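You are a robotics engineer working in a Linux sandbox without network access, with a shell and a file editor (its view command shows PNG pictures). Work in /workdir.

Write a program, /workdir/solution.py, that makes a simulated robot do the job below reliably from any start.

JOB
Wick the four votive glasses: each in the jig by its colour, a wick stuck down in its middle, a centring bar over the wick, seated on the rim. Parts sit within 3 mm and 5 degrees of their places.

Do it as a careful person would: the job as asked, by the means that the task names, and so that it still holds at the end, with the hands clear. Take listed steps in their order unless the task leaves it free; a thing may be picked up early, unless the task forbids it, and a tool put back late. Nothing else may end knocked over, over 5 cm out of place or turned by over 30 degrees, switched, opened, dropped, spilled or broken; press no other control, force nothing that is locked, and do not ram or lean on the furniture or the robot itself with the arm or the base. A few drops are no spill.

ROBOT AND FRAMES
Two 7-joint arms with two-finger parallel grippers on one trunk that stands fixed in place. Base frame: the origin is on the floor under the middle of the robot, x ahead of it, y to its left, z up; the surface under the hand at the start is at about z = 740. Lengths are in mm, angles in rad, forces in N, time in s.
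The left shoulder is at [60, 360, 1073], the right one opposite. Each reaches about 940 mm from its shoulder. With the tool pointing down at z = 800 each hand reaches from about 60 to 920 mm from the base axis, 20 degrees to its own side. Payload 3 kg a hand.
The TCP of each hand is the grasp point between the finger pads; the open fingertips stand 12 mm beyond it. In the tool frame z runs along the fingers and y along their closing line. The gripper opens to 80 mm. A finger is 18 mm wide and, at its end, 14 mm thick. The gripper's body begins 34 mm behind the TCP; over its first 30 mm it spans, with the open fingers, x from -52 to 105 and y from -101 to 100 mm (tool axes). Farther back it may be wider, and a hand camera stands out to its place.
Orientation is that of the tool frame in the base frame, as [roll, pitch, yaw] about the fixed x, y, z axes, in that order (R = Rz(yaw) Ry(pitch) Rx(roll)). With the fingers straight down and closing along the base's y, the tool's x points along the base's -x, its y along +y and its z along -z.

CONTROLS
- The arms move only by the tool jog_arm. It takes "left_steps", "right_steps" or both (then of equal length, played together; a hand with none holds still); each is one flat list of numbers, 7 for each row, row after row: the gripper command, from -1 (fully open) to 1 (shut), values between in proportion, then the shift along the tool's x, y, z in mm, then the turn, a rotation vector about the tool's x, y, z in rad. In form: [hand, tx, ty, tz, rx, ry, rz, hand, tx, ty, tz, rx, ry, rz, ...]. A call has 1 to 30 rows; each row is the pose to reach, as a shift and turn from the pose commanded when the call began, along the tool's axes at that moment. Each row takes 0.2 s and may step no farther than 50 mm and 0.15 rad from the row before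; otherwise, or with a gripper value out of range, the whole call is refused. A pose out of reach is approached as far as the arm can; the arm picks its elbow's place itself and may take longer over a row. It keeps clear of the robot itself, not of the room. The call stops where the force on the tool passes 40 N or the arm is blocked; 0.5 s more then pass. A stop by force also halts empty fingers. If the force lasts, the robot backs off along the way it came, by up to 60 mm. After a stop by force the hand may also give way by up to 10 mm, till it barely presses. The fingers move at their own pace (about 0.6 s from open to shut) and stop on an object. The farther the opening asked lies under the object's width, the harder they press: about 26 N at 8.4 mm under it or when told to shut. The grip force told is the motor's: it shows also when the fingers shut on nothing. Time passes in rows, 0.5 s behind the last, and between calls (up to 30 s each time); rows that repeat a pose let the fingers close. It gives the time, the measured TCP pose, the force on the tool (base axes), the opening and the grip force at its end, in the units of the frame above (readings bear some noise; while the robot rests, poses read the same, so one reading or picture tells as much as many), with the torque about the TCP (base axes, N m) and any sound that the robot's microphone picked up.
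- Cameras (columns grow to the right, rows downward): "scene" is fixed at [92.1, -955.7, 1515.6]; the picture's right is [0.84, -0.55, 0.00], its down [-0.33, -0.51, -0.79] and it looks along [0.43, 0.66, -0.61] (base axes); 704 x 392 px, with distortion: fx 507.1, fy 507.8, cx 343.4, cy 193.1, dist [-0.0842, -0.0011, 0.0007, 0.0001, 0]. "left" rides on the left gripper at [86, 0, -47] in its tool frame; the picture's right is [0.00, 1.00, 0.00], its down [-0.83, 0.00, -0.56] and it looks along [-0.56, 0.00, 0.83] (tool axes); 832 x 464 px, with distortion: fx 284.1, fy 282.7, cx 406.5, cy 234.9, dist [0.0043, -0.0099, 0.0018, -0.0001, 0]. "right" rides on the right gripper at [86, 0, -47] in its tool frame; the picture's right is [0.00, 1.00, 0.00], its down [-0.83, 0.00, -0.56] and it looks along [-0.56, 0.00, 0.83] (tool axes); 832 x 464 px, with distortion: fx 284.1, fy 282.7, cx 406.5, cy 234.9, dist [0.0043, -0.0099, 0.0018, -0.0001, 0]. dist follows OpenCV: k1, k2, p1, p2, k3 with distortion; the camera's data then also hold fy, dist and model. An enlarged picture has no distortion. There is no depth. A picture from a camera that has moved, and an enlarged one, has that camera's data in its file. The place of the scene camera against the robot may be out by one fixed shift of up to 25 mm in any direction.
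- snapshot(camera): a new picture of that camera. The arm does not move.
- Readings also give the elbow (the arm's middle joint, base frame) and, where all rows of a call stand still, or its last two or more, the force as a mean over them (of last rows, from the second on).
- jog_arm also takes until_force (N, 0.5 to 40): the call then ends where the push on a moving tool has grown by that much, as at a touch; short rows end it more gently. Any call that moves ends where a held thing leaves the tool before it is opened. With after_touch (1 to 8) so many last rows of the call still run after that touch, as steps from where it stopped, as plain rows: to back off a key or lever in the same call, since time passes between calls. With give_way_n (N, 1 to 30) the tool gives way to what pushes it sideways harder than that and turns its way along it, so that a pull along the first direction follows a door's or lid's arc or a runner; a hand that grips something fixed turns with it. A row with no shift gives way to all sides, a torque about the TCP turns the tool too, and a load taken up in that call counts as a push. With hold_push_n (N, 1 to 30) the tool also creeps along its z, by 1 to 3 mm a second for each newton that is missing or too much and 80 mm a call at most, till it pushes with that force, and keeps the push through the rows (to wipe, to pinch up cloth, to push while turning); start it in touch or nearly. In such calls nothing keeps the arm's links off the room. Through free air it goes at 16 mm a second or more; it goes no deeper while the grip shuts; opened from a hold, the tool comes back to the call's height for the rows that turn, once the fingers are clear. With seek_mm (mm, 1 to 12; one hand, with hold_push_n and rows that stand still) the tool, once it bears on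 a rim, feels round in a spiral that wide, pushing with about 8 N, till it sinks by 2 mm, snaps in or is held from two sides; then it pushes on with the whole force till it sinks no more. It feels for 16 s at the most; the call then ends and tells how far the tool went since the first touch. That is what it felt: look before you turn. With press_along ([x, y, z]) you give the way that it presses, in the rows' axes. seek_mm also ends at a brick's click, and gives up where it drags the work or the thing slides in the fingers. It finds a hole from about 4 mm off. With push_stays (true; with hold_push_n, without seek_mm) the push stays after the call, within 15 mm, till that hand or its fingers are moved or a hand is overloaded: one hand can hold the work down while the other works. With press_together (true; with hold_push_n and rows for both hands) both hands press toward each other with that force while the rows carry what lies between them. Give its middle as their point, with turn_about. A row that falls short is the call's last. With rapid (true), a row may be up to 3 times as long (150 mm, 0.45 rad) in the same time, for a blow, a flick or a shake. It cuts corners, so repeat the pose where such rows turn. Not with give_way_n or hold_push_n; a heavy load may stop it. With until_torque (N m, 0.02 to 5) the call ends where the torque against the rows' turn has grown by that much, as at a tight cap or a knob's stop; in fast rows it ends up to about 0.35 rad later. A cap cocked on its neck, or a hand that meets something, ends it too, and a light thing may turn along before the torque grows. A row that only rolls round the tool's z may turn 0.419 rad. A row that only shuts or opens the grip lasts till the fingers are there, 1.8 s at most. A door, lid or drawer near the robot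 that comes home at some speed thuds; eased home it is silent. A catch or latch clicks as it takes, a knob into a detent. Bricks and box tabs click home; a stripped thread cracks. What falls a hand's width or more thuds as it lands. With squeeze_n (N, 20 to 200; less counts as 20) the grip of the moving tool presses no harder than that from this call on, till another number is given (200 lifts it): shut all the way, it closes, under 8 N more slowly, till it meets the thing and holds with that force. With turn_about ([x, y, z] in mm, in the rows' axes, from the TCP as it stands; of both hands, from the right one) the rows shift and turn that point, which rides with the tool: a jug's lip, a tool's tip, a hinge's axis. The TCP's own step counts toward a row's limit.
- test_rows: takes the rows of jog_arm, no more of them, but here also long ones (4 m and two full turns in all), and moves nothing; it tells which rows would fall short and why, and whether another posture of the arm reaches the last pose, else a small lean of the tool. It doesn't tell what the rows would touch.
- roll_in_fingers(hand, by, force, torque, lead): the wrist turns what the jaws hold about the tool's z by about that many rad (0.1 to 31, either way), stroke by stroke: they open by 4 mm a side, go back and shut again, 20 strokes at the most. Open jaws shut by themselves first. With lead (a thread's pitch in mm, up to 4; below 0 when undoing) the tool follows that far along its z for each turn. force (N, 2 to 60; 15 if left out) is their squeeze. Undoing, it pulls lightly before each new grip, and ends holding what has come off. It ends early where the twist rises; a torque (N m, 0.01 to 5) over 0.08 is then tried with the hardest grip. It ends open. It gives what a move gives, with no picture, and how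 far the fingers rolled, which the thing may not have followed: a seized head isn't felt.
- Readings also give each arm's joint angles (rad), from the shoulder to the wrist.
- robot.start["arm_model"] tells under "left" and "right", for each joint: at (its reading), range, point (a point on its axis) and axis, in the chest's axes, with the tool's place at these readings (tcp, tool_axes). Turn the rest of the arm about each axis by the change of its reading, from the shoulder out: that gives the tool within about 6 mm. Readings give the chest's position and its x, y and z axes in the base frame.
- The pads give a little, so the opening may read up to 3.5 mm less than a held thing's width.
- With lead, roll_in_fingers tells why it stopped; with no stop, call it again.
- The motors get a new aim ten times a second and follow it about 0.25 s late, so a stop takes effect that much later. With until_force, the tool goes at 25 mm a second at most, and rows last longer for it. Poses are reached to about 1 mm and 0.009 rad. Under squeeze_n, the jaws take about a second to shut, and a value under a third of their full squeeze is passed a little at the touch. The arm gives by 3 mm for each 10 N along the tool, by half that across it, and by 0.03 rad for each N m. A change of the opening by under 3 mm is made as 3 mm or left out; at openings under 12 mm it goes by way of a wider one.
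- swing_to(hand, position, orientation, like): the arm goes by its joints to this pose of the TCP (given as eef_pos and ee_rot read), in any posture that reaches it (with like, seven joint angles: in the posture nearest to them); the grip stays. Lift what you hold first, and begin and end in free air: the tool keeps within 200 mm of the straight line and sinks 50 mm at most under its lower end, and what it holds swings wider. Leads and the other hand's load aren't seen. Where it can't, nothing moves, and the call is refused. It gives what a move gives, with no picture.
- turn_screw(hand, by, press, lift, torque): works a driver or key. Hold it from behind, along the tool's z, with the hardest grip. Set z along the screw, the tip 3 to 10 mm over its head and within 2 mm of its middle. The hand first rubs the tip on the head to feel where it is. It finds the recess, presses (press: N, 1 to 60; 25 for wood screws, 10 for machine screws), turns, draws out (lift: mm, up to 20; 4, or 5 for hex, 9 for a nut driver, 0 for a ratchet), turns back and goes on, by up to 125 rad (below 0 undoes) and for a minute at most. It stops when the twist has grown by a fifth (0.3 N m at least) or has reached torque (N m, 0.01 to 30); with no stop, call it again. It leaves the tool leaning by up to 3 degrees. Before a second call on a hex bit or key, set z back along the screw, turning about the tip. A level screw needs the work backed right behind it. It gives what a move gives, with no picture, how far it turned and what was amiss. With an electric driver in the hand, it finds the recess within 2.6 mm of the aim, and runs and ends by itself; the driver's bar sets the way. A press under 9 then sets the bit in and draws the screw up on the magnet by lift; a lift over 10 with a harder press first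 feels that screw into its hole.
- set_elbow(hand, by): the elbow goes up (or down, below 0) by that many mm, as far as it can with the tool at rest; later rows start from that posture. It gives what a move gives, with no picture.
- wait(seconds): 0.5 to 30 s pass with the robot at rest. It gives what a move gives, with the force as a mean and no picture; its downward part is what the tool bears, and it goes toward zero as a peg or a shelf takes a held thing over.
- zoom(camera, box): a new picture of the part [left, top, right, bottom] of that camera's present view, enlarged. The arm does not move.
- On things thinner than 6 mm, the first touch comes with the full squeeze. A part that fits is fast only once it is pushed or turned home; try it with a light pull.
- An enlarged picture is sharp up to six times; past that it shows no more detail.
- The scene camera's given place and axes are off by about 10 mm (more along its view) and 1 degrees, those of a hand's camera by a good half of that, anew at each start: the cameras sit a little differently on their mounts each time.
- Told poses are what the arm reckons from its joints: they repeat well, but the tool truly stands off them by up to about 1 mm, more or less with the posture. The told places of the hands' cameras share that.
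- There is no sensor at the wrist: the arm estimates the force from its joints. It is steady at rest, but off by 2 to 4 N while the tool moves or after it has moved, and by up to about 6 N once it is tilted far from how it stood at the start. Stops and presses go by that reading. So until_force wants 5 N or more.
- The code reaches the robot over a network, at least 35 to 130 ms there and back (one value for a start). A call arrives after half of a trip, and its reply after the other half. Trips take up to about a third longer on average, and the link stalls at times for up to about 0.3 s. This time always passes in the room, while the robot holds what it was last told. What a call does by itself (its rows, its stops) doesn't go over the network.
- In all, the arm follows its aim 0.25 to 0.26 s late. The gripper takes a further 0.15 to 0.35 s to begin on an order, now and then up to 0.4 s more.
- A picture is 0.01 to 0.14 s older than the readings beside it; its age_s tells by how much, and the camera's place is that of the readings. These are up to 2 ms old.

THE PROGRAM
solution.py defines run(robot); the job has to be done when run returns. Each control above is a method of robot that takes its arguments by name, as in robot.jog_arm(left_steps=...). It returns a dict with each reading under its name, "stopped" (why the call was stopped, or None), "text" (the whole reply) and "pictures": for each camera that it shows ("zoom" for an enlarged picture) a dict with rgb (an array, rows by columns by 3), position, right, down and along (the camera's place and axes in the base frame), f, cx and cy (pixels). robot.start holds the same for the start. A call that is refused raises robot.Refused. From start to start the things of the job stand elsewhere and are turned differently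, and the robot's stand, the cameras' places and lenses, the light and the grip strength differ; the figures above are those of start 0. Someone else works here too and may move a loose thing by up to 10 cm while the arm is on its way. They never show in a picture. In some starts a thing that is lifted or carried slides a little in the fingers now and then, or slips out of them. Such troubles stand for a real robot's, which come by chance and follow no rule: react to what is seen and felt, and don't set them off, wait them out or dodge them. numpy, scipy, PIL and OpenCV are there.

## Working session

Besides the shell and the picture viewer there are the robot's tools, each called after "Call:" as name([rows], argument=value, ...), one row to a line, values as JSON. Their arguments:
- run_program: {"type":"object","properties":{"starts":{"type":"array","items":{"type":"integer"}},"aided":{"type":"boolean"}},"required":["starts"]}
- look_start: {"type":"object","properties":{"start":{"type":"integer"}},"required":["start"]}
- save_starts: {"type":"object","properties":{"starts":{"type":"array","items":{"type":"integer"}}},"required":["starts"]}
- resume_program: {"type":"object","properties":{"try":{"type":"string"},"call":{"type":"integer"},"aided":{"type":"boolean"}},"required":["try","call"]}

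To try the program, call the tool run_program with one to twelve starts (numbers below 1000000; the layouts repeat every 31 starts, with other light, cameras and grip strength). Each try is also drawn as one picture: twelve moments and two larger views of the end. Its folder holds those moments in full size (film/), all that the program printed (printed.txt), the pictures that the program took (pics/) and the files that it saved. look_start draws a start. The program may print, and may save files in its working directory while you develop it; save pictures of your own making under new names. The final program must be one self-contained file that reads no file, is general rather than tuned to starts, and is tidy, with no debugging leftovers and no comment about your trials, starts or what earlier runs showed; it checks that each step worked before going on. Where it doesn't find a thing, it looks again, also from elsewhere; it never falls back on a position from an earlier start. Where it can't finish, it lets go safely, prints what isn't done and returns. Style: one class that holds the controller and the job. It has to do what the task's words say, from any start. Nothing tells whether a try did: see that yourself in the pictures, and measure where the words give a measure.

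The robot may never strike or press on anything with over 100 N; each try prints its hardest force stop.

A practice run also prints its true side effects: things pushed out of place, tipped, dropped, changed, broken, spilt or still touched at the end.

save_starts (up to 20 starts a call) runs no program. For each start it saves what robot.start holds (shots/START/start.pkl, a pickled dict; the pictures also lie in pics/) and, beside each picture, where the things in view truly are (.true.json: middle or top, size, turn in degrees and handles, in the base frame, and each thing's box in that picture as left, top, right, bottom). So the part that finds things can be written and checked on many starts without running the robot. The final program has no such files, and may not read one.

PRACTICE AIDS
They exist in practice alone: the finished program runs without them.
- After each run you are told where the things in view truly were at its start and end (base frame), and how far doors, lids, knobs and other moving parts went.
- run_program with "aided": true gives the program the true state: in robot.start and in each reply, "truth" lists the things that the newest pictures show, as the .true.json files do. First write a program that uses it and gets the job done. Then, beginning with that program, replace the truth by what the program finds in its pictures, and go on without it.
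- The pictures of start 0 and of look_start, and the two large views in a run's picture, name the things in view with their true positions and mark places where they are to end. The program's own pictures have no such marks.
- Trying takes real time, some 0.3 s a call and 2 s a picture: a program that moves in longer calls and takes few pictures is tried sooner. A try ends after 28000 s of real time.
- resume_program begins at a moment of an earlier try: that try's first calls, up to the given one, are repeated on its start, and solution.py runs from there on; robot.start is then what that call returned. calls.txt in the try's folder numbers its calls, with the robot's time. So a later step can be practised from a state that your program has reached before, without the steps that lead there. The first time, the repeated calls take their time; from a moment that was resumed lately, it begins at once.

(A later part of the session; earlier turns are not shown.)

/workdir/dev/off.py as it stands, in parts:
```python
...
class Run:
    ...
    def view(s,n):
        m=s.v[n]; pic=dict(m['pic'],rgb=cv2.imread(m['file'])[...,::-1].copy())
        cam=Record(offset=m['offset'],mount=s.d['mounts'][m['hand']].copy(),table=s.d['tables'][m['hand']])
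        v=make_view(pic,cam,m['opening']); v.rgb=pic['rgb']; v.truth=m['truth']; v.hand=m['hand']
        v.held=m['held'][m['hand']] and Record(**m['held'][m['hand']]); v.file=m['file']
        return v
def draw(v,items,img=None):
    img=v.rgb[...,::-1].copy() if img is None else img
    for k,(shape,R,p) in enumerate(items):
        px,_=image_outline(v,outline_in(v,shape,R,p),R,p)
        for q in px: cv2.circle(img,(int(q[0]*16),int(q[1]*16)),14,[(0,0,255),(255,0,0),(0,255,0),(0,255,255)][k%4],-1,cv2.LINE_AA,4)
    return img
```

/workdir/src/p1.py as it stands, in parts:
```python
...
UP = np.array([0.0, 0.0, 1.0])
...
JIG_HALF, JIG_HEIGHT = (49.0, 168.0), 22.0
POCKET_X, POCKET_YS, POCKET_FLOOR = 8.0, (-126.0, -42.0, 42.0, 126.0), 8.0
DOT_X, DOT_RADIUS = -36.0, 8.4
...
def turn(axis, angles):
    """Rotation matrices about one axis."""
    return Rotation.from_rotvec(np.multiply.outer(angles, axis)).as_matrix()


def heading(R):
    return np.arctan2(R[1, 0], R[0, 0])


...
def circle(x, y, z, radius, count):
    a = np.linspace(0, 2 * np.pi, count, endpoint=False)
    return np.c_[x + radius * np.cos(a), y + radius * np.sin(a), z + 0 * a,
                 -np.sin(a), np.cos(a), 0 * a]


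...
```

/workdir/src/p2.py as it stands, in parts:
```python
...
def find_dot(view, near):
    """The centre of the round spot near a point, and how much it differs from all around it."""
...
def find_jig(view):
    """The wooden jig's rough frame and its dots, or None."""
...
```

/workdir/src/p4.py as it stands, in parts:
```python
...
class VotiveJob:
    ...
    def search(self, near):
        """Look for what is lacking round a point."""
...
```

Call:
run_program(starts=[0,5,6,7,12,14,15,16,19,24,26,27], aided=true)

```text
start 0: the program ran to its end; ended at 306 s after 201 calls; force stops 0; side effects: none; picture: runs/018_start0/film.png
truly, at the start (base frame, mm): green votive glass middle [735.0, 197.0, 771.0], turned 124.0 degrees; votive wick middle [611.0, -497.0, 790.0], turned -85.0 degrees; centring bar middle [513.0, -551.0, 748.0], turned 163.0 degrees; pink votive glass middle [381.0, -34.0, 771.0], turned 179.0 degrees; votive wick middle [665.0, -492.0, 790.0], turned -85.0 degrees; centring bar middle [606.0, -615.0, 748.0], turned 128.0 degrees; blue votive glass middle [500.0, 80.0, 771.0], turned 16.0 degrees; votive wick middle [719.0, -488.0, 790.0], turned -85.0 degrees; centring bar middle [782.0, -607.0, 748.0], turned -122.0 degrees; yellow votive glass middle [757.0, 45.0, 771.0], turned 43.0 degrees; votive wick middle [772.0, -483.0, 790.0], turned -85.0 degrees; centring bar middle [782.0, -680.0, 748.0], turned -159.0 degrees
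truly, at the end (base frame, mm): green votive glass middle [621.0, -127.0, 779.0], turned 94.0 degrees; votive wick middle [612.0, -497.0, 790.0], turned -84.0 degrees; centring bar middle [620.0, -127.0, 814.0], turned 180.0 degrees; pink votive glass middle [621.0, -211.0, 779.0], turned 149.0 degrees; votive wick middle [665.0, -492.0, 790.0], turned -87.0 degrees; centring bar middle [620.0, -211.0, 814.0], turned 180.0 degrees; blue votive glass middle [620.0, -296.0, 779.0], turned -14.0 degrees; votive wick middle [720.0, -487.0, 790.0], turned -86.0 degrees; centring bar middle [620.0, -295.0, 814.0], turned 180.0 degrees; yellow votive glass middle [621.0, -379.0, 779.0], turned 23.0 degrees; votive wick middle [772.0, -484.0, 790.0], turned -87.0 degrees; centring bar middle [621.0, -379.0, 814.0], turned -180.0 degrees; release board middle [691.0, -489.0, 742.0], turned -86.0 degrees; leaflet middle [927.0, -328.0, 873.0], turned -92.0 degrees

start 5: the program ran to its end; ended at 449 s after 257 calls; force stops 0; side effects: none; picture: runs/018_start5/film.png
truly, at the start (base frame, mm): green votive glass middle [866.0, 156.0, 771.0], turned 119.0 degrees; votive wick middle [562.0, -418.0, 790.0], turned -83.0 degrees; centring bar middle [533.0, -478.0, 748.0], turned 94.0 degrees; pink votive glass middle [571.0, 137.0, 771.0], turned 102.0 degrees; votive wick middle [616.0, -411.0, 790.0], turned -83.0 degrees; centring bar middle [578.0, -571.0, 748.0], turned -61.0 degrees; blue votive glass middle [455.0, 189.0, 771.0], turned -90.0 degrees; votive wick middle [670.0, -405.0, 790.0], turned -83.0 degrees; centring bar middle [745.0, -463.0, 748.0], turned 21.0 degrees; yellow votive glass middle [687.0, 136.0, 771.0],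 turned -131.0 degrees; votive wick middle [723.0, -398.0, 790.0], turned -83.0 degrees; centring bar middle [824.0, -548.0, 748.0], turned 56.0 degrees; leaflet middle [863.0, -129.0, 873.0], turned -86.0 degrees; release board middle [642.0, -408.0, 742.0], turned -83.0 degrees
truly, at the end (base frame, mm): green votive glass middle [621.0, -27.0, 779.0], turned 92.0 degrees; votive wick middle [562.0, -418.0, 790.0], turned -84.0 degrees; centring bar middle [620.0, -110.0, 814.0], turned 0.0 degrees; pink votive glass middle [620.0, -110.0, 779.0], turned 90.0 degrees; votive wick middle [617.0, -411.0, 790.0], turned -84.0 degrees; centring bar middle [621.0, -27.0, 814.0], turned 0.0 degrees; blue votive glass middle [621.0, -195.0, 779.0], turned -135.0 degrees; votive wick middle [669.0, -404.0, 790.0], turned -83.0 degrees; centring bar middle [620.0, -280.0, 814.0], turned 0.0 degrees; yellow votive glass middle [620.0, -280.0, 779.0], turned 178.0 degrees; votive wick middle [723.0, -399.0, 790.0], turned -83.0 degrees; centring bar middle [622.0, -196.0, 814.0], turned 0.0 degrees; leaflet middle [863.0, -129.0, 873.0], turned -86.0 degrees; release board middle [642.0, -408.0, 742.0], turned -83.0 degrees
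Trying again: the glass has shifted too far in the fingers.

start 6: the program ran to its end; ended at 361 s after 223 calls; force stops 0; side effects: none; picture: runs/018_start6/film.png
truly, at the start (base frame, mm): green votive glass middle [675.0, 212.0, 771.0], turned 166.0 degrees; votive wick middle [472.0, -434.0, 790.0], turned -122.0 degrees; centring bar middle [479.0, -721.0, 748.0], turned -158.0 degrees; pink votive glass middle [579.0, 72.0, 771.0], turned 21.0 degrees; votive wick middle [518.0, -463.0, 790.0], turned -122.0 degrees; centring bar middle [612.0, -688.0, 748.0], turned -114.0 degrees; blue votive glass middle [539.0, 173.0, 771.0], turned 49.0 degrees; votive wick middle [564.0, -491.0, 790.0], turned -122.0 degrees; centring bar middle [682.0, -627.0, 748.0], turned 99.0 degrees; yellow votive glass middle [605.0, -16.0, 771.0], turned -179.0 degrees; votive wick middle [610.0, -520.0, 790.0], turned -122.0 degrees; centring bar middle [869.0, -598.0, 748.0], turned -111.0 degrees; leaflet middle [857.0, -187.0, 873.0], turned -81.0 degrees; release board middle [540.0, -477.0, 742.0], turned -122.0 degrees
truly, at the end (base frame, mm): green votive glass middle [621.0, -127.0, 779.0], turned 135.0 degrees; votive wick middle [473.0, -434.0, 790.0], turned -121.0 degrees; centring bar middle [621.0, -128.0, 814.0], turned 180.0 degrees; pink votive glass middle [620.0, -212.0, 779.0], turned -8.0 degrees; votive wick middle [518.0, -463.0, 790.0], turned -121.0 degrees; centring bar middle [620.0, -296.0, 814.0], turned 180.0 degrees; blue votive glass middle [620.0, -296.0, 779.0], turned 3.0 degrees; votive wick middle [564.0, -491.0, 790.0], turned -117.0 degrees; centring bar middle [620.0, -380.0, 814.0], turned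 179.0 degrees; yellow votive glass middle [620.0, -380.0, 779.0], turned 151.0 degrees; votive wick middle [609.0, -520.0, 790.0], turned -118.0 degrees; centring bar middle [620.0, -212.0, 814.0], turned 0.0 degrees; release board middle [540.0, -477.0, 742.0], turned -122.0 degrees; leaflet middle [857.0, -187.0, 873.0], turned -81.0 degrees

start 7: the program ran to its end; ended at 371 s after 232 calls; force stops 0; side effects: none; picture: runs/018_start7/film.png
truly, at the start (base frame, mm): green votive glass middle [708.0, 162.0, 771.0], turned -22.0 degrees; votive wick middle [630.0, -436.0, 790.0], turned -89.0 degrees; centring bar middle [633.0, -709.0, 748.0], turned -176.0 degrees; pink votive glass middle [530.0, 69.0, 771.0], turned -86.0 degrees; votive wick middle [684.0, -435.0, 790.0], turned -89.0 degrees; centring bar middle [584.0, -533.0, 748.0], turned -121.0 degrees; blue votive glass middle [546.0, 240.0, 771.0], turned 177.0 degrees; votive wick middle [738.0, -434.0, 790.0], turned -89.0 degrees; centring bar middle [627.0, -631.0, 748.0], turned -128.0 degrees; yellow votive glass middle [710.0, 36.0, 771.0], turned 72.0 degrees; votive wick middle [792.0, -433.0, 790.0], turned -89.0 degrees; centring bar middle [898.0, -571.0, 748.0], turned 164.0 degrees; leaflet middle [885.0, -110.0, 873.0], turned -85.0 degrees; release board middle [710.0, -435.0, 742.0], turned -89.0 degrees
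truly, at the end (base frame, mm): green votive glass middle [620.0, -77.0, 779.0], turned -54.0 degrees; votive wick middle [631.0, -436.0, 790.0], turned -91.0 degrees; centring bar middle [621.0, -161.0, 814.0], turned -180.0 degrees; pink votive glass middle [620.0, -161.0, 779.0], turned -96.0 degrees; votive wick middle [685.0, -435.0, 790.0], turned -91.0 degrees; centring bar middle [620.0, -245.0, 814.0], turned 180.0 degrees; blue votive glass middle [620.0, -245.0, 779.0], turned 121.0 degrees; votive wick middle [738.0, -433.0, 790.0], turned -91.0 degrees; centring bar middle [621.0, -329.0, 814.0], turned 180.0 degrees; yellow votive glass middle [621.0, -329.0, 779.0], turned 51.0 degrees; votive wick middle [793.0, -432.0, 790.0], turned -91.0 degrees; centring bar middle [619.0, -76.0, 814.0], turned 0.0 degrees; release board middle [710.0, -435.0, 742.0], turned -89.0 degrees; leaflet middle [885.0, -110.0, 873.0], turned -85.0 degrees
Trying again: a glass is no longer where it was seen.

start 12: the program ran to its end; ended at 379 s after 236 calls; force stops 0; side effects: none; picture: runs/018_start12/film.png
truly, at the start (base frame, mm): green votive glass middle [631.0, 218.0, 771.0], turned -119.0 degrees; votive wick middle [586.0, -340.0, 790.0], turned -101.0 degrees; centring bar middle [611.0, -552.0, 748.0], turned -77.0 degrees; pink votive glass middle [443.0, 213.0, 771.0], turned -38.0 degrees; votive wick middle [639.0, -350.0, 790.0], turned -101.0 degrees; centring bar middle [675.0, -485.0, 748.0], turned 47.0 degrees; blue votive glass middle [789.0, 311.0, 771.0], turned 165.0 degrees; votive wick middle [692.0, -360.0, 790.0], turned -101.0 degrees; centring bar middle [746.0, -517.0, 748.0], turned -116.0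 degrees; yellow votive glass middle [805.0, 106.0, 771.0], turned 65.0 degrees; votive wick middle [745.0, -370.0, 790.0], turned -101.0 degrees; centring bar middle [898.0, -533.0, 748.0], turned -167.0 degrees; release board middle [665.0, -355.0, 742.0], turned -101.0 degrees
truly, at the end (base frame, mm): green votive glass middle [670.0, 24.0, 779.0], turned -138.0 degrees; votive wick middle [587.0, -340.0, 790.0], turned -97.0 degrees; centring bar middle [670.0, -145.0, 814.0], turned 0.0 degrees; pink votive glass middle [671.0, -61.0, 779.0], turned -47.0 degrees; votive wick middle [639.0, -350.0, 790.0], turned -98.0 degrees; centring bar middle [671.0, -60.0, 814.0], turned -1.0 degrees; blue votive glass middle [671.0, -145.0, 779.0], turned 116.0 degrees; votive wick middle [692.0, -359.0, 790.0], turned -98.0 degrees; centring bar middle [671.0, -228.0, 814.0], turned 180.0 degrees; yellow votive glass middle [671.0, -229.0, 779.0], turned 25.0 degrees; votive wick middle [746.0, -369.0, 790.0], turned -98.0 degrees; centring bar middle [670.0, 24.0, 814.0], turned 0.0 degrees; release board middle [665.0, -355.0, 742.0], turned -101.0 degrees; leaflet middle [956.0, -193.0, 873.0], turned -89.0 degrees

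start 14: the program ran to its end; ended at 355 s after 222 calls; force stops 0; side effects: none; picture: runs/018_start14/film.png
truly, at the start (base frame, mm): green votive glass middle [853.0, 109.0, 771.0], turned -113.0 degrees; votive wick middle [565.0, -423.0, 790.0], turned -108.0 degrees; centring bar middle [591.0, -587.0, 748.0], turned -167.0 degrees; pink votive glass middle [585.0, 54.0, 771.0], turned 86.0 degrees; votive wick middle [616.0, -439.0, 790.0], turned -108.0 degrees; centring bar middle [690.0, -625.0, 748.0], turned -75.0 degrees; blue votive glass middle [670.0, 166.0, 771.0], turned -63.0 degrees; votive wick middle [668.0, -456.0, 790.0], turned -108.0 degrees; centring bar middle [841.0, -457.0, 748.0], turned -74.0 degrees; yellow votive glass middle [746.0, 19.0, 771.0], turned -180.0 degrees; votive wick middle [719.0, -472.0, 790.0], turned -108.0 degrees; centring bar middle [846.0, -613.0, 748.0], turned -97.0 degrees; leaflet middle [903.0, -177.0, 873.0], turned -86.0 degrees; release board middle [641.0, -447.0, 742.0], turned -108.0 degrees
truly, at the end (base frame, mm): green votive glass middle [670.0, -78.0, 779.0], turned -133.0 degrees; votive wick middle [564.0, -422.0, 790.0], turned -107.0 degrees; centring bar middle [670.0, -79.0, 814.0], turned -180.0 degrees; pink votive glass middle [670.0, -162.0, 779.0], turned 71.0 degrees; votive wick middle [616.0, -440.0, 790.0], turned -107.0 degrees; centring bar middle [670.0, -163.0, 814.0], turned -1.0 degrees; blue votive glass middle [670.0, -246.0, 779.0], turned -104.0 degrees; votive wick middle [668.0, -456.0, 790.0], turned -107.0 degrees; centring bar middle [670.0, -247.0, 814.0], turned -1.0 degrees; yellow votive glass middle [670.0, -330.0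, 779.0], turned 160.0 degrees; votive wick middle [719.0, -474.0, 790.0], turned -107.0 degrees; centring bar middle [671.0, -330.0, 814.0], turned 180.0 degrees; release board middle [641.0, -448.0, 742.0], turned -108.0 degrees; leaflet middle [903.0, -177.0, 873.0], turned -86.0 degrees
Trying again: a glass is no longer where it was seen.

start 15: the program ran to its end; ended at 352 s after 223 calls; force stops 0; side effects: none; picture: runs/018_start15/film.png
truly, at the start (base frame, mm): green votive glass middle [652.0, 52.0, 771.0], turned 89.0 degrees; votive wick middle [619.0, -496.0, 790.0], turned -95.0 degrees; centring bar middle [489.0, -574.0, 748.0], turned -135.0 degrees; pink votive glass middle [481.0, -13.0, 771.0], turned -174.0 degrees; votive wick middle [673.0, -502.0, 790.0], turned -95.0 degrees; centring bar middle [646.0, -611.0, 748.0], turned -64.0 degrees; blue votive glass middle [539.0, 125.0, 771.0], turned 112.0 degrees; votive wick middle [727.0, -507.0, 790.0], turned -95.0 degrees; centring bar middle [765.0, -666.0, 748.0], turned -109.0 degrees; yellow votive glass middle [720.0, -155.0, 771.0], turned 87.0 degrees; votive wick middle [780.0, -512.0, 790.0], turned -95.0 degrees; centring bar middle [894.0, -575.0, 748.0], turned -91.0 degrees; release board middle [699.0, -504.0, 742.0], turned -95.0 degrees; leaflet middle [890.0, -222.0, 873.0], turned -94.0 degrees
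truly, at the end (base frame, mm): green votive glass middle [621.0, -127.0, 779.0], turned 82.0 degrees; votive wick middle [620.0, -497.0, 790.0], turned -97.0 degrees; centring bar middle [620.0, -127.0, 814.0], turned -180.0 degrees; pink votive glass middle [620.0, -212.0, 779.0], turned 157.0 degrees; votive wick middle [672.0, -502.0, 790.0], turned -98.0 degrees; centring bar middle [621.0, -379.0, 814.0], turned 0.0 degrees; blue votive glass middle [620.0, -295.0, 779.0], turned 62.0 degrees; votive wick middle [727.0, -507.0, 790.0], turned -98.0 degrees; centring bar middle [620.0, -295.0, 814.0], turned 180.0 degrees; yellow votive glass middle [621.0, -379.0, 779.0], turned 77.0 degrees; votive wick middle [779.0, -511.0, 790.0], turned -98.0 degrees; centring bar middle [620.0, -212.0, 814.0], turned 0.0 degrees; release board middle [699.0, -503.0, 742.0], turned -96.0 degrees; leaflet middle [890.0, -222.0, 873.0], turned -94.0 degrees

start 16: the program ran to its end; ended at 324 s after 197 calls; force stops 0; side effects: none; picture: runs/018_start16/film.png
truly, at the start (base frame, mm): green votive glass middle [689.0, 45.0, 771.0], turned -127.0 degrees; votive wick middle [653.0, -448.0, 790.0], turned -91.0 degrees; centring bar middle [548.0, -625.0, 748.0], turned 53.0 degrees; pink votive glass middle [487.0, -99.0, 771.0], turned 77.0 degrees; votive wick middle [707.0, -449.0, 790.0], turned -91.0 degrees; centring bar middle [626.0, -619.0, 748.0], turned -107.0 degrees; blue votive glass middle [529.0, 111.0, 771.0], turned -58.0 degrees; votive wick middle [761.0, -450.0, 790.0], turned -91.0 degrees; centring bar middle [712.0, -633.0, 748.0], turned -87.0 degrees; yellow votive glass middle [783.0, -113.0, 771.0],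 turned 57.0 degrees; votive wick middle [815.0, -452.0, 790.0], turned -91.0 degrees; centring bar middle [798.0, -599.0, 748.0], turned 124.0 degrees; release board middle [733.0, -450.0, 742.0], turned -91.0 degrees
truly, at the end (base frame, mm): green votive glass middle [620.0, -77.0, 779.0], turned -132.0 degrees; votive wick middle [654.0, -448.0, 790.0], turned -95.0 degrees; centring bar middle [619.0, -77.0, 814.0], turned 0.0 degrees; pink votive glass middle [621.0, -161.0, 779.0], turned 67.0 degrees; votive wick middle [708.0, -449.0, 790.0], turned -94.0 degrees; centring bar middle [621.0, -161.0, 814.0], turned 180.0 degrees; blue votive glass middle [621.0, -245.0, 779.0], turned -88.0 degrees; votive wick middle [761.0, -450.0, 790.0], turned -94.0 degrees; centring bar middle [621.0, -328.0, 814.0], turned 0.0 degrees; yellow votive glass middle [620.0, -328.0, 779.0], turned 48.0 degrees; votive wick middle [816.0, -451.0, 790.0], turned -96.0 degrees; centring bar middle [622.0, -245.0, 814.0], turned 180.0 degrees; release board middle [733.0, -449.0, 742.0], turned -92.0 degrees; leaflet middle [960.0, -138.0, 873.0], turned -89.0 degrees

start 19: the program ran to its end; ended at 378 s after 231 calls; force stops 0; side effects: none; picture: runs/018_start19/film.png
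truly, at the start (base frame, mm): green votive glass middle [741.0, 220.0, 771.0], turned -64.0 degrees; votive wick middle [679.0, -405.0, 790.0], turned -77.0 degrees; centring bar middle [469.0, -425.0, 748.0], turned 23.0 degrees; pink votive glass middle [476.0, 30.0, 771.0], turned -152.0 degrees; votive wick middle [731.0, -393.0, 790.0], turned -77.0 degrees; centring bar middle [545.0, -527.0, 748.0], turned -71.0 degrees; blue votive glass middle [548.0, 207.0, 771.0], turned -39.0 degrees; votive wick middle [784.0, -380.0, 790.0], turned -77.0 degrees; centring bar middle [719.0, -510.0, 748.0], turned -68.0 degrees; yellow votive glass middle [723.0, 43.0, 771.0], turned 12.0 degrees; votive wick middle [836.0, -368.0, 790.0], turned -77.0 degrees; centring bar middle [883.0, -566.0, 748.0], turned -70.0 degrees; release board middle [757.0, -387.0, 742.0], turned -77.0 degrees
truly, at the end (base frame, mm): green votive glass middle [620.0, -27.0, 779.0], turned -84.0 degrees; votive wick middle [679.0, -405.0, 790.0], turned -76.0 degrees; centring bar middle [620.0, -28.0, 814.0], turned 0.0 degrees; pink votive glass middle [621.0, -111.0, 779.0], turned -172.0 degrees; votive wick middle [732.0, -393.0, 790.0], turned -78.0 degrees; centring bar middle [620.0, -196.0, 814.0], turned 0.0 degrees; blue votive glass middle [621.0, -196.0, 779.0], turned -85.0 degrees; votive wick middle [783.0, -380.0, 790.0], turned -79.0 degrees; centring bar middle [621.0, -280.0, 814.0], turned 179.0 degrees; yellow votive glass middle [620.0, -280.0, 779.0], turned -8.0 degrees; votive wick middle [837.0, -368.0, 790.0], turned -80.0 degrees; centring bar middle [621.0, -112.0, 814.0], turned -1.0 degrees; release board middle [757.0, -387.0, 742.0], turned -77.0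 degrees; leaflet middle [935.0, -47.0, 873.0], turned -86.0 degrees

start 24: the program ran to its end; ended at 46 s after 34 calls; force stops 0; side effects: none; picture: runs/018_start24/film.png
truly, at the start (base frame, mm): green votive glass middle [767.0, 32.0, 771.0], turned -55.0 degrees; votive wick middle [604.0, -571.0, 790.0], turned -87.0 degrees; centring bar middle [667.0, -748.0, 748.0], turned 109.0 degrees; pink votive glass middle [633.0, 18.0, 771.0], turned -57.0 degrees; votive wick middle [658.0, -569.0, 790.0], turned -87.0 degrees; centring bar middle [849.0, -569.0, 748.0], turned -124.0 degrees; blue votive glass middle [757.0, 125.0, 771.0], turned -29.0 degrees; votive wick middle [712.0, -566.0, 790.0], turned -87.0 degrees; centring bar middle [735.0, -713.0, 748.0], turned -106.0 degrees; yellow votive glass middle [740.0, -83.0, 771.0], turned 15.0 degrees; votive wick middle [766.0, -564.0, 790.0], turned -87.0 degrees; centring bar middle [816.0, -786.0, 748.0], turned 47.0 degrees
truly, at the end (base frame, mm): green votive glass middle [767.0, 32.0, 771.0], turned -55.0 degrees; votive wick middle [604.0, -571.0, 790.0], turned -87.0 degrees; centring bar middle [667.0, -748.0, 748.0], turned 109.0 degrees; pink votive glass middle [633.0, 18.0, 771.0], turned -57.0 degrees; votive wick middle [658.0, -569.0, 790.0], turned -87.0 degrees; centring bar middle [849.0, -569.0, 748.0], turned -124.0 degrees; blue votive glass middle [757.0, 125.0, 771.0], turned -29.0 degrees; votive wick middle [712.0, -566.0, 790.0], turned -87.0 degrees; centring bar middle [735.0, -713.0, 748.0], turned -106.0 degrees; yellow votive glass middle [740.0, -83.0, 771.0], turned 15.0 degrees; votive wick middle [766.0, -564.0, 790.0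], turned -87.0 degrees; centring bar middle [816.0, -786.0, 748.0], turned 47.0 degrees; release board middle [684.0, -567.0, 742.0], turned -87.0 degrees; leaflet middle [997.0, -204.0, 873.0], turned -100.0 degrees
Giving up: the right camera could not be calibrated on the jig.

start 26: the program ran to its end; ended at 309 s after 197 calls; force stops 0; side effects: none; picture: runs/018_start26/film.png
truly, at the start (base frame, mm): green votive glass middle [720.0, 123.0, 771.0], turned 27.0 degrees; votive wick middle [600.0, -573.0, 790.0], turned -90.0 degrees; centring bar middle [447.0, -584.0, 748.0], turned -5.0 degrees; pink votive glass middle [431.0, -66.0, 771.0], turned -33.0 degrees; votive wick middle [654.0, -573.0, 790.0], turned -90.0 degrees; centring bar middle [632.0, -658.0, 748.0], turned -4.0 degrees; blue votive glass middle [550.0, -36.0, 771.0], turned -80.0 degrees; votive wick middle [708.0, -573.0, 790.0], turned -90.0 degrees; centring bar middle [731.0, -667.0, 748.0], turned -94.0 degrees; yellow votive glass middle [641.0, -4.0, 771.0], turned 3.0 degrees; votive wick middle [762.0, -573.0, 790.0], turned -90.0 degrees; centring bar middle [851.0, -753.0, 748.0], turned 51.0 degrees; leaflet middle [823.0, -307.0, 873.0], turned -91.0 degrees; release board middle [680.0, -573.0, 742.0], turned -90.0 degrees
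truly, at the end (base frame, mm): green votive glass middle [620.0, -177.0, 779.0], turned 7.0 degrees; votive wick middle [601.0, -574.0, 790.0], turned -90.0 degrees; centring bar middle [621.0, -177.0, 814.0], turned -1.0 degrees; pink votive glass middle [621.0, -261.0, 779.0], turned -63.0 degrees; votive wick middle [654.0, -573.0, 790.0], turned -90.0 degrees; centring bar middle [621.0, -346.0, 814.0], turned 180.0 degrees; blue votive glass middle [620.0, -345.0, 779.0], turned -100.0 degrees; votive wick middle [708.0, -574.0, 790.0], turned -90.0 degrees; centring bar middle [621.0, -262.0, 814.0], turned 180.0 degrees; yellow votive glass middle [620.0, -430.0, 779.0], turned -18.0 degrees; votive wick middle [763.0, -573.0, 790.0], turned -90.0 degrees; centring bar middle [851.0, -753.0, 748.0], turned 51.0 degrees; leaflet middle [823.0, -307.0, 873.0], turned -91.0 degrees; release board middle [680.0, -573.0, 742.0], turned -90.0 degrees
Trying again: no bar was found within reach.
Trying again: no bar was found within reach.
Trying again: no bar was found within reach.
Trying again: no bar was found within reach.
Trying again: no bar was found within reach.
Trying again: no bar was found within reach.
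Trying again: no bar was found within reach.
Trying again: no bar was found within reach.
Giving up: no bar was found within reach.
Not done at the yellow pocket: bar on the rim.

start 27: the program ran to its end; ended at 183 s after 110 calls; force stops 0; side effects: none; picture: runs/018_start27/film.png
truly, at the start (base frame, mm): green votive glass middle [890.0, 46.0, 771.0], turned 38.0 degrees; votive wick middle [686.0, -585.0, 790.0], turned -83.0 degrees; centring bar middle [443.0, -499.0, 748.0], turned -57.0 degrees; pink votive glass middle [539.0, -40.0, 771.0], turned -11.0 degrees; votive wick middle [740.0, -578.0, 790.0], turned -83.0 degrees; centring bar middle [637.0, -722.0, 748.0], turned -123.0 degrees; blue votive glass middle [678.0, 70.0, 771.0], turned 27.0 degrees; votive wick middle [793.0, -572.0, 790.0], turned -83.0 degrees; centring bar middle [623.0, -620.0, 748.0], turned -96.0 degrees; yellow votive glass middle [659.0, -47.0, 771.0], turned -167.0 degrees; votive wick middle [847.0, -565.0, 790.0], turned -83.0 degrees; centring bar middle [686.0, -816.0, 748.0], turned -35.0 degrees; leaflet middle [898.0, -246.0, 873.0], turned -90.0 degrees
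truly, at the end (base frame, mm): green votive glass middle [980.0, 6.0, 771.0], turned 43.0 degrees; votive wick middle [686.0, -585.0, 790.0], turned -83.0 degrees; centring bar middle [443.0, -499.0, 748.0], turned -57.0 degrees; pink votive glass middle [620.0, -262.0, 779.0], turned -24.0 degrees; votive wick middle [740.0, -578.0, 790.0], turned -83.0 degrees; centring bar middle [637.0, -722.0, 748.0], turned -123.0 degrees; blue votive glass middle [620.0, -346.0, 779.0], turned 7.0 degrees; votive wick middle [793.0, -572.0, 790.0], turned -83.0 degrees; centring bar middle [623.0, -620.0, 748.0], turned -96.0 degrees; yellow votive glass middle [620.0, -430.0, 779.0], turned 153.0 degrees; votive wick middle [847.0, -565.0, 790.0], turned -83.0 degrees; centring bar middle [686.0, -816.0, 748.0], turned -35.0 degrees; leaflet middle [898.0, -246.0, 873.0], turned -90.0 degrees
Trying again: a glass is no longer where it was seen.
Trying again: no glass was found within reach.
Trying again: no glass was found within reach.
Trying again: no glass was found within reach.
Trying again: no glass was found within reach.
Trying again: no glass was found within reach.
Trying again: no glass was found within reach.
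Trying again: no glass was found within reach.
Giving up: no glass was found within reach.
Not done at the yellow pocket: wick stuck down, bar on the rim.
Not done at the blue pocket: wick stuck down, bar on the rim.
Not done at the pink pocket: wick stuck down, bar on the rim.
Not done at the green pocket: glass in the jig, wick stuck down, bar on the rim.
```

```bash
cd /workdir; for d in runs/018*; do echo $d $(grep clock $d/log.txt | head -1) $(grep END $d/log.txt); done; grep -E "calib|SETBACK" runs/018_start24/log.txt | cut -c1-200; grep -B8 -A25 SETBACK runs/018_start5/log.txt | cut -c1-190 | head -70
```

```text
runs/018_start0 [0 0.0s r0] clock 05:13:39 [201 305.8s r438] END 12 real 437 cpu 16
runs/018_start12 [0 0.0s r0] clock 05:12:35 [236 378.6s r557] END 12 real 557 cpu 18
runs/018_start14 [0 0.0s r0] clock 05:12:34 [222 355.2s r553] END 12 real 552 cpu 18
runs/018_start15 [0 0.0s r0] clock 05:13:07 [223 351.5s r518] END 12 real 518 cpu 17
runs/018_start16 [0 0.0s r0] clock 05:12:34 [197 323.4s r513] END 12 real 513 cpu 17
runs/018_start19 [0 0.0s r0] clock 05:13:36 [231 377.8s r534] END 12 real 534 cpu 16
runs/018_start24 [0 0.0s r0] clock 05:13:36 [34 45.5s r57] END 0 real 57 cpu 2
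runs/018_start26 [0 0.0s r0] clock 05:13:07 [197 309.1s r450] END 11 real 450 cpu 18
runs/018_start27 [0 0.0s r0] clock 05:13:04 [110 182.8s r257] END 3 real 257 cpu 17
runs/018_start5 [0 0.0s r0] clock 05:13:39 [257 449.3s r638] END 12 real 638 cpu 19
runs/018_start6 [0 0.0s r0] clock 05:12:33 [223 361.0s r549] END 12 real 549 cpu 17
runs/018_start7 [0 0.0s r0] clock 05:13:07 [232 371.1s r532] END 12 real 532 cpu 18
[5 4.1s r9] calib [4] [ -0.33   0.25 -28.54] [ 8.06 -0.29 -0.19] jig [ 638.63 -306.61  740.  ] -3.64 sup 0.29
[112 210.8s r298]   jog left 8  [864.5, 154.0, 835.2] F [0.0, -0.4, -0.6] w 71.8 0.1 q [ 0.19  1.11  0.05  1.01  0.25  0.76 -0.82]
[113 210.8s r299]  fit sight glass x [-0.09  1.63] p [865.99 155.55 740.  ] tilt 0.0 yaw 0.0 sup 0.74 ERR [-0.01 -0.45  0.  ] truetilt 0
[114 213.9s r302]   jog left 5  [864.8, 156.1, 787.5] F [-0.7, -1.2, 0.2] w 52.8 28.2 q [ 0.19  1.22  0.06  0.94  0.24  0.73 -0.83]
[114 213.9s r302] picked [865.07 156.22 787.66  -0.87   0.35  -0.  ] held [15.04  0.   45.07] w 52.8
[115 216.4s r307]   jog left 9  [802.5, 109.9, 947.8] F [-1.1, -0.6, -1.5] w 52.8 28.0 q [ 0.27  0.73  0.04  1.4   0.26  0.74 -0.79]
[116 218.8s r312]   jog left 9  [620.4, -26.1, 827.5] F [-0.7, -1.4, -0.7] w 52.8 28.2 q [ 0.49  0.65  0.13  1.92  0.29  0.28 -0.74]
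[117 218.8s r313]  fit seat_glass jig x [-0.78  0.09] p [ 612.15 -153.37  740.  ] tilt 0.0 yaw -0.3 sup 0.75 
[117 218.8s r313]  fit sight_held glass x [ 3.49 -1.79 -0.09  0.17] p [621.21 -27.59 780.93] tilt 5.3 yaw 29.9 sup 0.36 ERR [-1.31  1.84  0.8 ] truetilt 0
[117 218.8s r313] SETBACK seat_glass the glass has shifted too far in the fingers
[117 218.8s r313] > recover the glass has shifted too far in the fingers
[118 220.2s r315]   jog left 3  [620.6, -25.6, 867.5] F [-0.1, -2.9, -2.0] w 52.8 28.2 q [ 0.49  0.56  0.11  1.93  0.27  0.35 -0.71]
[118 220.2s r315] > set_aside left
[119 221.9s r320]   jog left 6  [482.2, -32.3, 812.3] F [-0.6, -2.2, -0.7] w 52.8 28.5 q [ 0.28  0.53  0.44  2.25  0.28  0.21 -1.2 ]
[120 223.8s r323]   jog left 6 {'until_force': 7.0} [482.8, -32.6, 794.5] F [-0.7, -1.5, -1.1] w 52.8 28.0 q [ 0.29  0.58  0.43  2.23  0.27  0.17 -1.2 ]
[121 225.3s r326]   jog left 5 {'until_force': 7.0} [482.9, -32.9, 787.8] F [-1.0, -0.7, 0.4] w 52.8 27.7 q [ 0.29  0.59  0.43  2.23  0.27  0.16 -1.21] TOUCH
[121 225.3s r326] > let_go left 48
[122 226.3s r327]   jog left 1  [482.5, -32.3, 787.6] F [-0.8, -1.3, 0.2] w 65.8 0.1 q [ 0.29  0.59  0.43  2.23  0.27  0.16 -1.21]
[123 227.5s r328]   jog left 3  [482.2, -32.0, 834.7] F [-1.7, -2.3, -2.3] w 65.8 0.0 q [ 0.26  0.47  0.47  2.26  0.28  0.25 -1.18]
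[123 227.5s r328] > survey
[123 227.5s r328] found bar[ 533.76 -477.89  740.  ]2.73 bar[ 577.94 -570.79  740.  ]1.98 bar[ 823.88 -550.13  740.  ]1.83 bar[ 745.44 -464.66  740.  ]1.83 greenglass[482.74 -34.09 740.  ]1.
[123 227.5s r328] > seat_glass [green]
[123 227.5s r328] > pick left greenglass[482.74 -34.09 740.  ]
[124 229.3s r329]   jog left 6  [483.0, -33.8, 836.8] F [-0.9, -0.5, 1.4] w 71.8 0.1 q [ 0.77  0.45 -0.02  2.12  0.02  0.57 -0.31]
[125 229.3s r331]  fit sight glass x [0.65 0.26] p [483.38 -33.82 740.  ] tilt 0.0 yaw 0.0 sup 0.83 ERR [ 0.38 -0.82  0.  ] truetilt 0
[126 232.4s r333]   jog left 5  [483.3, -34.3, 787.9] F [-0.9, -0.6, 1.2] w 53.5 28.1 q [ 0.76  0.56 -0.01  2.09  0.02  0.48 -0.31]
[126 232.4s r333] picked [483.34 -34.06 787.95  -1.05  -0.    -0.  ] held [ 0.37  0.   47.9 ] w 53.5
[127 234.6s r337]   jog left 8  [622.1, -27.9, 827.6] F [-0.4, -0.1, -0.3] w 53.5 27.8 q [ 0.67  0.72 -0.08  1.66  0.08  0.76 -0.32]
[128 234.6s r339]  fit seat_glass jig x [-0.84  0.24] p [ 612.09 -153.22  740.  ] tilt 0.0 yaw -0.3 sup 0.79 
[128 234.6s r339]  fit sight_held glass x [ 0.6  -0.32  0.    0.01] p [621.36 -27.4  780.  ] tilt 0.1 yaw 39.7 sup 0.75 ERR [-0.62 -0.46 -0.  ] truetilt 0
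[129 235.8s r340]   jog left 2  [621.8, -28.0, 815.4] F [-0.2, -2.5, 0.4] w 53.5 27.8 q [ 0.67  0.74 -0.08  1.66  0.08  0.74 -0.32]
[130 237.8s r343]   jog left 9 {'until_force': 7.0} [621.6, -28.0, 802.2] F [-1.2, -0.5, 0.7] w 53.5 27.4 q [ 0.67  0.77 -0.07  1.65  0.08  0.73 -0.32] TOUCH
[131 255.3s r372]   jog left 8 {'hold_push_n': 10, 'seek_mm': 4} [623.0, -28.6, 795.7] F [-10.5, 5.1, 10.0] w 53.5 27.4 q [ 0.65  0.79 -0.05  1.62  0.08  0.74 -0.29] MSG the left tool went s
[131 255.3s r372] > let_go left 55
[132 257.4s r375]   jog left 1  [623.0, -28.3, 795.7] F [-0.5, -0.3, 0.0] w 65.5 0.0 q [ 0.65  0.79 -0.05  1.63  0.08  0.74 -0.29]
```

```bash
cd /workdir; grep -h "sight_held" runs/018*/log.txt | python3 -c "
import sys,re,numpy as np
for l in sys.stdin:
    m=re.search(r'sight_held (\w+) x \[(.*?)\].*sup ([\d.]+)( ERR \[(.*?)\] truetilt (\d+))?',l)
    x=np.array(m[2].split(),float); e=np.array(m[5].split(),float) if m[5] else np.zeros(3)
    if abs(x[[0,1,3]]).max()>1.2 or abs(x[2])>0.03 or abs(e).max()>1.3 or float(m[3])<0.7: print(l.strip()[:180])
"; grep -c seek_mm runs/018*/log.txt; grep -h found runs/018_start26/log.txt runs/018_start27/log.txt | cut -c1-600 | uniq | head -5
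```

```text
[116 179.8s r244]  fit sight_held pinched x [ 0.    0.01 -0.    0.42] p [ 620.46 -209.35  829.74] tilt 0.3 yaw 30.1 sup 0.82 ERR [ 0.56  1.4  -1.27] truetilt 0
[109 187.8s r281]  fit sight_held glass x [-3.   -1.42  0.07  0.3 ] p [670.33 -76.76 782.27] tilt 4.3 yaw -50.1 sup 0.60 ERR [ 0.84 -0.51  2.19] truetilt 1
[136 226.8s r348]  fit sight_held pinched x [ 0.   -0.01 -0.01  0.25] p [ 669.03 -161.55  830.17] tilt 0.5 yaw 39.9 sup 0.84 ERR [-1.35 -0.65  0.17] truetilt 0
[215 346.7s r539]  fit sight_held bar x [ 0.5  -1.28  0.01  0.1 ] p [ 668.59 -329.91  862.41] tilt 0.8 yaw -0.7 sup 0.86 ERR [-1.29 -0.9   0.41] truetilt 4 dyaw 0.3
[100 170.9s r248]  fit sight_held glass x [0.26 0.15 0.   0.32] p [ 619.13 -380.13  779.53] tilt 0.4 yaw 30.0 sup 0.84 ERR [-1.73 -0.98  0.53] truetilt 0
[215 340.8s r501]  fit sight_held bar x [ 0.66 -0.07  0.01  0.48] p [ 619.57 -378.94  862.44] tilt 0.8 yaw -0.1 sup 0.90 ERR [-1.32  0.04  0.44] truetilt 0 dyaw -0.1
[50 78.0s r123]  fit sight_held glass x [ 1.29  0.18 -0.    0.09] p [ 620.61 -160.86  780.2 ] tilt 0.2 yaw -49.8 sup 0.89 ERR [-0.47  0.24  0.2 ] truetilt 0
[50 81.3s r106]  fit sight_held glass x [ 0.48 -0.68  0.    0.09] p [ 620.84 -112.16  780.31] tilt 0.1 yaw -49.8 sup 0.63 ERR [-1.11 -0.16  0.31] truetilt 0
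[67 106.0s r144]  fit sight_held glass x [-1.43  2.13  0.02 -0.19] p [ 622.15 -262.85  778.66] tilt 1.5 yaw -60.1 sup 0.61 ERR [ 0.85 -0.4  -1.35] truetilt 0
[117 218.8s r313]  fit sight_held glass x [ 3.49 -1.79 -0.09  0.17] p [621.21 -27.59 780.93] tilt 5.3 yaw 29.9 sup 0.36 ERR [-1.31  1.84  0.8 ] truetilt 0
[51 84.3s r128]  fit sight_held glass x [0.22 0.31 0.   0.23] p [ 619.91 -211.56  780.  ] tilt 0.2 yaw -60.1 sup 0.61 ERR [-0.98  0.46 -0.  ] truetilt 0
[64 103.2s r157]  fit sight_held glass x [-0.16  0.13 -0.    0.35] p [ 618.47 -379.16  779.74] tilt 0.2 yaw -69.9 sup 0.62 ERR [-0.61  0.76 -0.26] truetilt 0
[101 162.8s r239]  fit sight_held glass x [-0.8   0.13  0.    0.17] p [ 620.7  -294.5   779.95] tilt 0.2 yaw -59.8 sup 0.61 ERR [-1.28  0.62 -0.05] truetilt 0
[125 216.9s r324]  fit sight_held pinched x [0.   0.   0.01 0.4 ] p [ 620.24 -127.67  830.45] tilt 0.7 yaw 39.8 sup 0.82 ERR [-1.37  0.73  0.44] truetilt 0
[163 269.8s r407]  fit sight_held pinched x [-0.01 -0.   -0.01  0.36] p [ 620.2  -377.49  830.14] tilt 0.8 yaw 20.1 sup 0.89 ERR [-1.39  1.21  0.13] truetilt 0
[202 329.9s r503]  fit sight_held bar x [0.7  2.18 0.01 0.43] p [ 617.47 -294.65  860.39] tilt 0.4 yaw -0.4 sup 0.85 ERR [-1.48  0.35  0.39] truetilt 1 dyaw -0.4
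runs/018_start0/log.txt:0
runs/018_start12/log.txt:1
runs/018_start14/log.txt:2
runs/018_start15/log.txt:2
runs/018_start16/log.txt:2
runs/018_start19/log.txt:1
runs/018_start24/log.txt:0
runs/018_start26/log.txt:0
runs/018_start27/log.txt:2
runs/018_start5/log.txt:3
runs/018_start6/log.txt:2
runs/018_start7/log.txt:1
[44 61.7s r101] found bar[ 729.56 -669.13  740.  ]1.98 bar[ 443.86 -584.    740.  ]1.20 bar[ 630.39 -658.8   740.  ]1.19 bar[ 847.26 -757.23  740.  ]0.94 yellowglass[641.14  -4.17 740.  ]1.89 blueglass[550.78 -37.11 740.  ]1.89 pinkglass[432.6  -66.08 740.  ]1.09 greenglass[718.65 123.11 740.  ]1.08 wick[ 761.07 -575.05  744.  ]2.52 wick[ 706.96 -575.    744.  ]1.67 wick[ 598.8  -575.08  744.  ]1.52 wick[ 652.71 -574.41  744.  ]1.30
[197 309.1s r449] SETBACK lay_bar no bar was found within reach
[197 309.1s r449] > recover no bar was found within reach
[197 309.1s r449] found bar[ 847.26 -757.23  740.  ]0.94 wick[ 600.67 -573.06  744.6 ]1.00 wick[ 654.17 -573.34  743.8 ]1.00 wick[ 707.49 -573.39  743.7 ]1.00 wick[ 762.65 -573.61  744.3 ]1.00
[197 309.1s r449] SETBACK lay_bar no bar was found within reach
```

```bash
cd /workdir; cat dev/tile.py; cat > /tmp/a.py <<'EOF'
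exec(open('/workdir/dev/off.py').read())
r=Run(18,24); print(list(r.v))
r.d['mounts']['right']=np.zeros(6)
v=r.view(5); j=find_jig(v); print(j.p,np.degrees(heading(j.R)),j.dots,j.contrast)
for f in (0,np.pi):
    R=turn(UP,heading(j.R)+f); print([find_dot(v,j.p+R@(DOT_X,y,JIG_HEIGHT)) for y in POCKET_YS])
im=draw(v,[(jig_outline,j.R,j.p)])
for q in j.dots.values(): cv2.circle(im,(int(q[0]),int(q[1])),3,(0,255,0),-1)
v2=r.view(9)
cv2.imwrite('/tmp/o.png',np.vstack([im,draw(v2,[(jig_outline,j.R,j.p)])]))
EOF
python3 /tmp/a.py
```

```text
import sys,cv2,numpy as np
out=sys.argv[1]; cols=int(sys.argv[2]); W=int(sys.argv[3]); fs=sys.argv[4:]
ims=[]
for f in fs:
    im=cv2.imread(f); H=int(W*464/832)
    im=cv2.resize(im,(W,H),interpolation=cv2.INTER_AREA); cv2.putText(im,f.split('/')[-1][:-4],(3,14),0,0.45,(0,0,255),1); ims.append(im)
while len(ims)%cols: ims.append(np.zeros_like(ims[0]))
cv2.imwrite(out,np.vstack([np.hstack(ims[i:i+cols]) for i in range(0,len(ims),cols)]),[cv2.IMWRITE_JPEG_QUALITY,92])
[5, 8, 11, 14, 18, 21, 24, 28, 31, 34]
[ 704. -300.  740.] 0.0 {0: array([291.06, 250.2 ]), 1: array([360.19, 262.11]), 2: array([408.8 , 262.02]), 3: array([457.41, 261.97])} 0.6624
[(array([ 649., -451.,  762.]), np.float32(0.09962035)), (array([ 675., -339.,  762.]), np.float32(0.2369085)), (array([ 675., -256.,  762.]), np.float32(0.12189982)), (array([ 675., -173.,  762.]), np.float32(0.20397137))]
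[(array([ 731., -176.,  762.]), np.float32(0.07672334)), (array([ 744., -255.,  762.]), np.float32(0.074417904)), (array([ 715., -362.,  762.]), np.float32(0.07200408)), (array([ 714., -444.,  762.]), np.float32(0.08942185))]Traceback (most recent call last):
  File "/tmp/a.py", line 9, in <module>
    v2=r.view(9)
  File "<string>", line 13, in view
KeyError: 9
```

View /tmp/o.png

```text
The path /tmp/o.png does not exist. Please provide a valid path.
```

```bash
cd /workdir; sed -i 's/r.view(9)/r.view(11)/' /tmp/a.py; python3 /tmp/a.py >/dev/null
```

```text
(no output)
```

View /tmp/o.png

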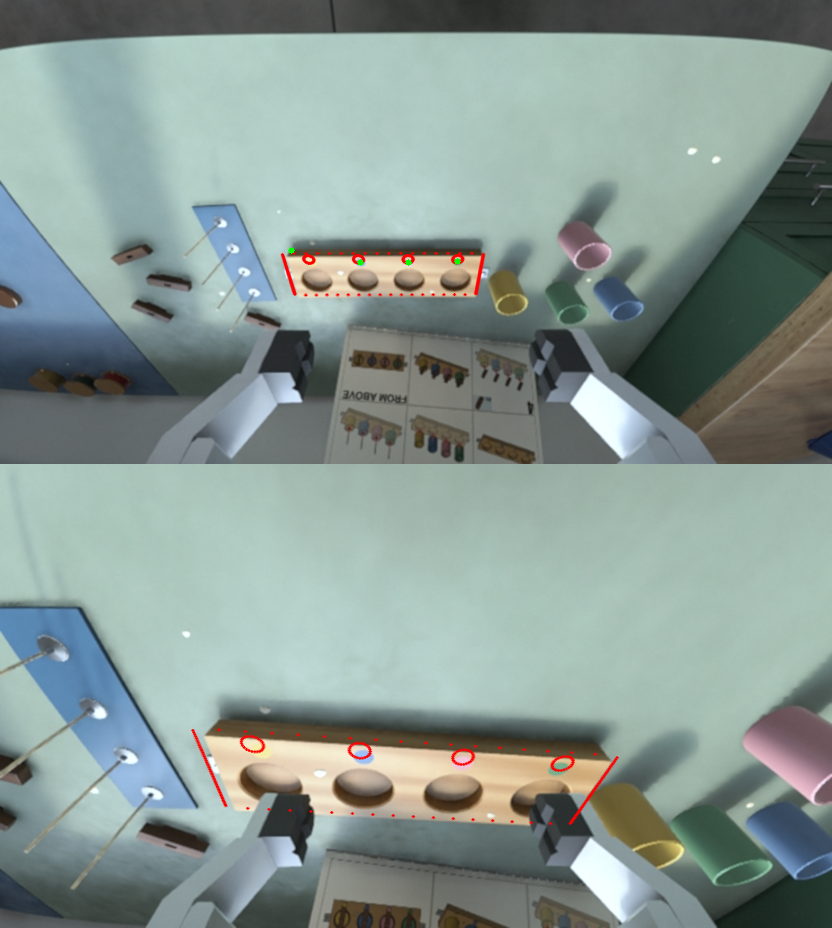

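```bash
cd /workdir; grep -l "\[67 106.0s" runs/018*/log.txt; cat > /tmp/a.py <<'EOF'
exec(open('/workdir/dev/off.py').read())
ims=[]
for s,n in ((5,117),(14,109),(27,67),(6,51)):
    r=Run(18,s); v=r.view(n); h=v.held
    im=draw(v,[(glass_outline,v.R@h.R,v.p+v.R@h.p)])
    a=v.rgb[...,::-1]
    ims.append(np.hstack([cv2.resize(x[200:464,290:530],None,fx=1.6,fy=1.6) for x in (a,im)]))
cv2.imwrite('/tmp/o.png',np.vstack([np.hstack(ims[:2]),np.hstack(ims[2:])]))
EOF
python3 /tmp/a.py
```

```text
runs/018_start27/log.txt
```

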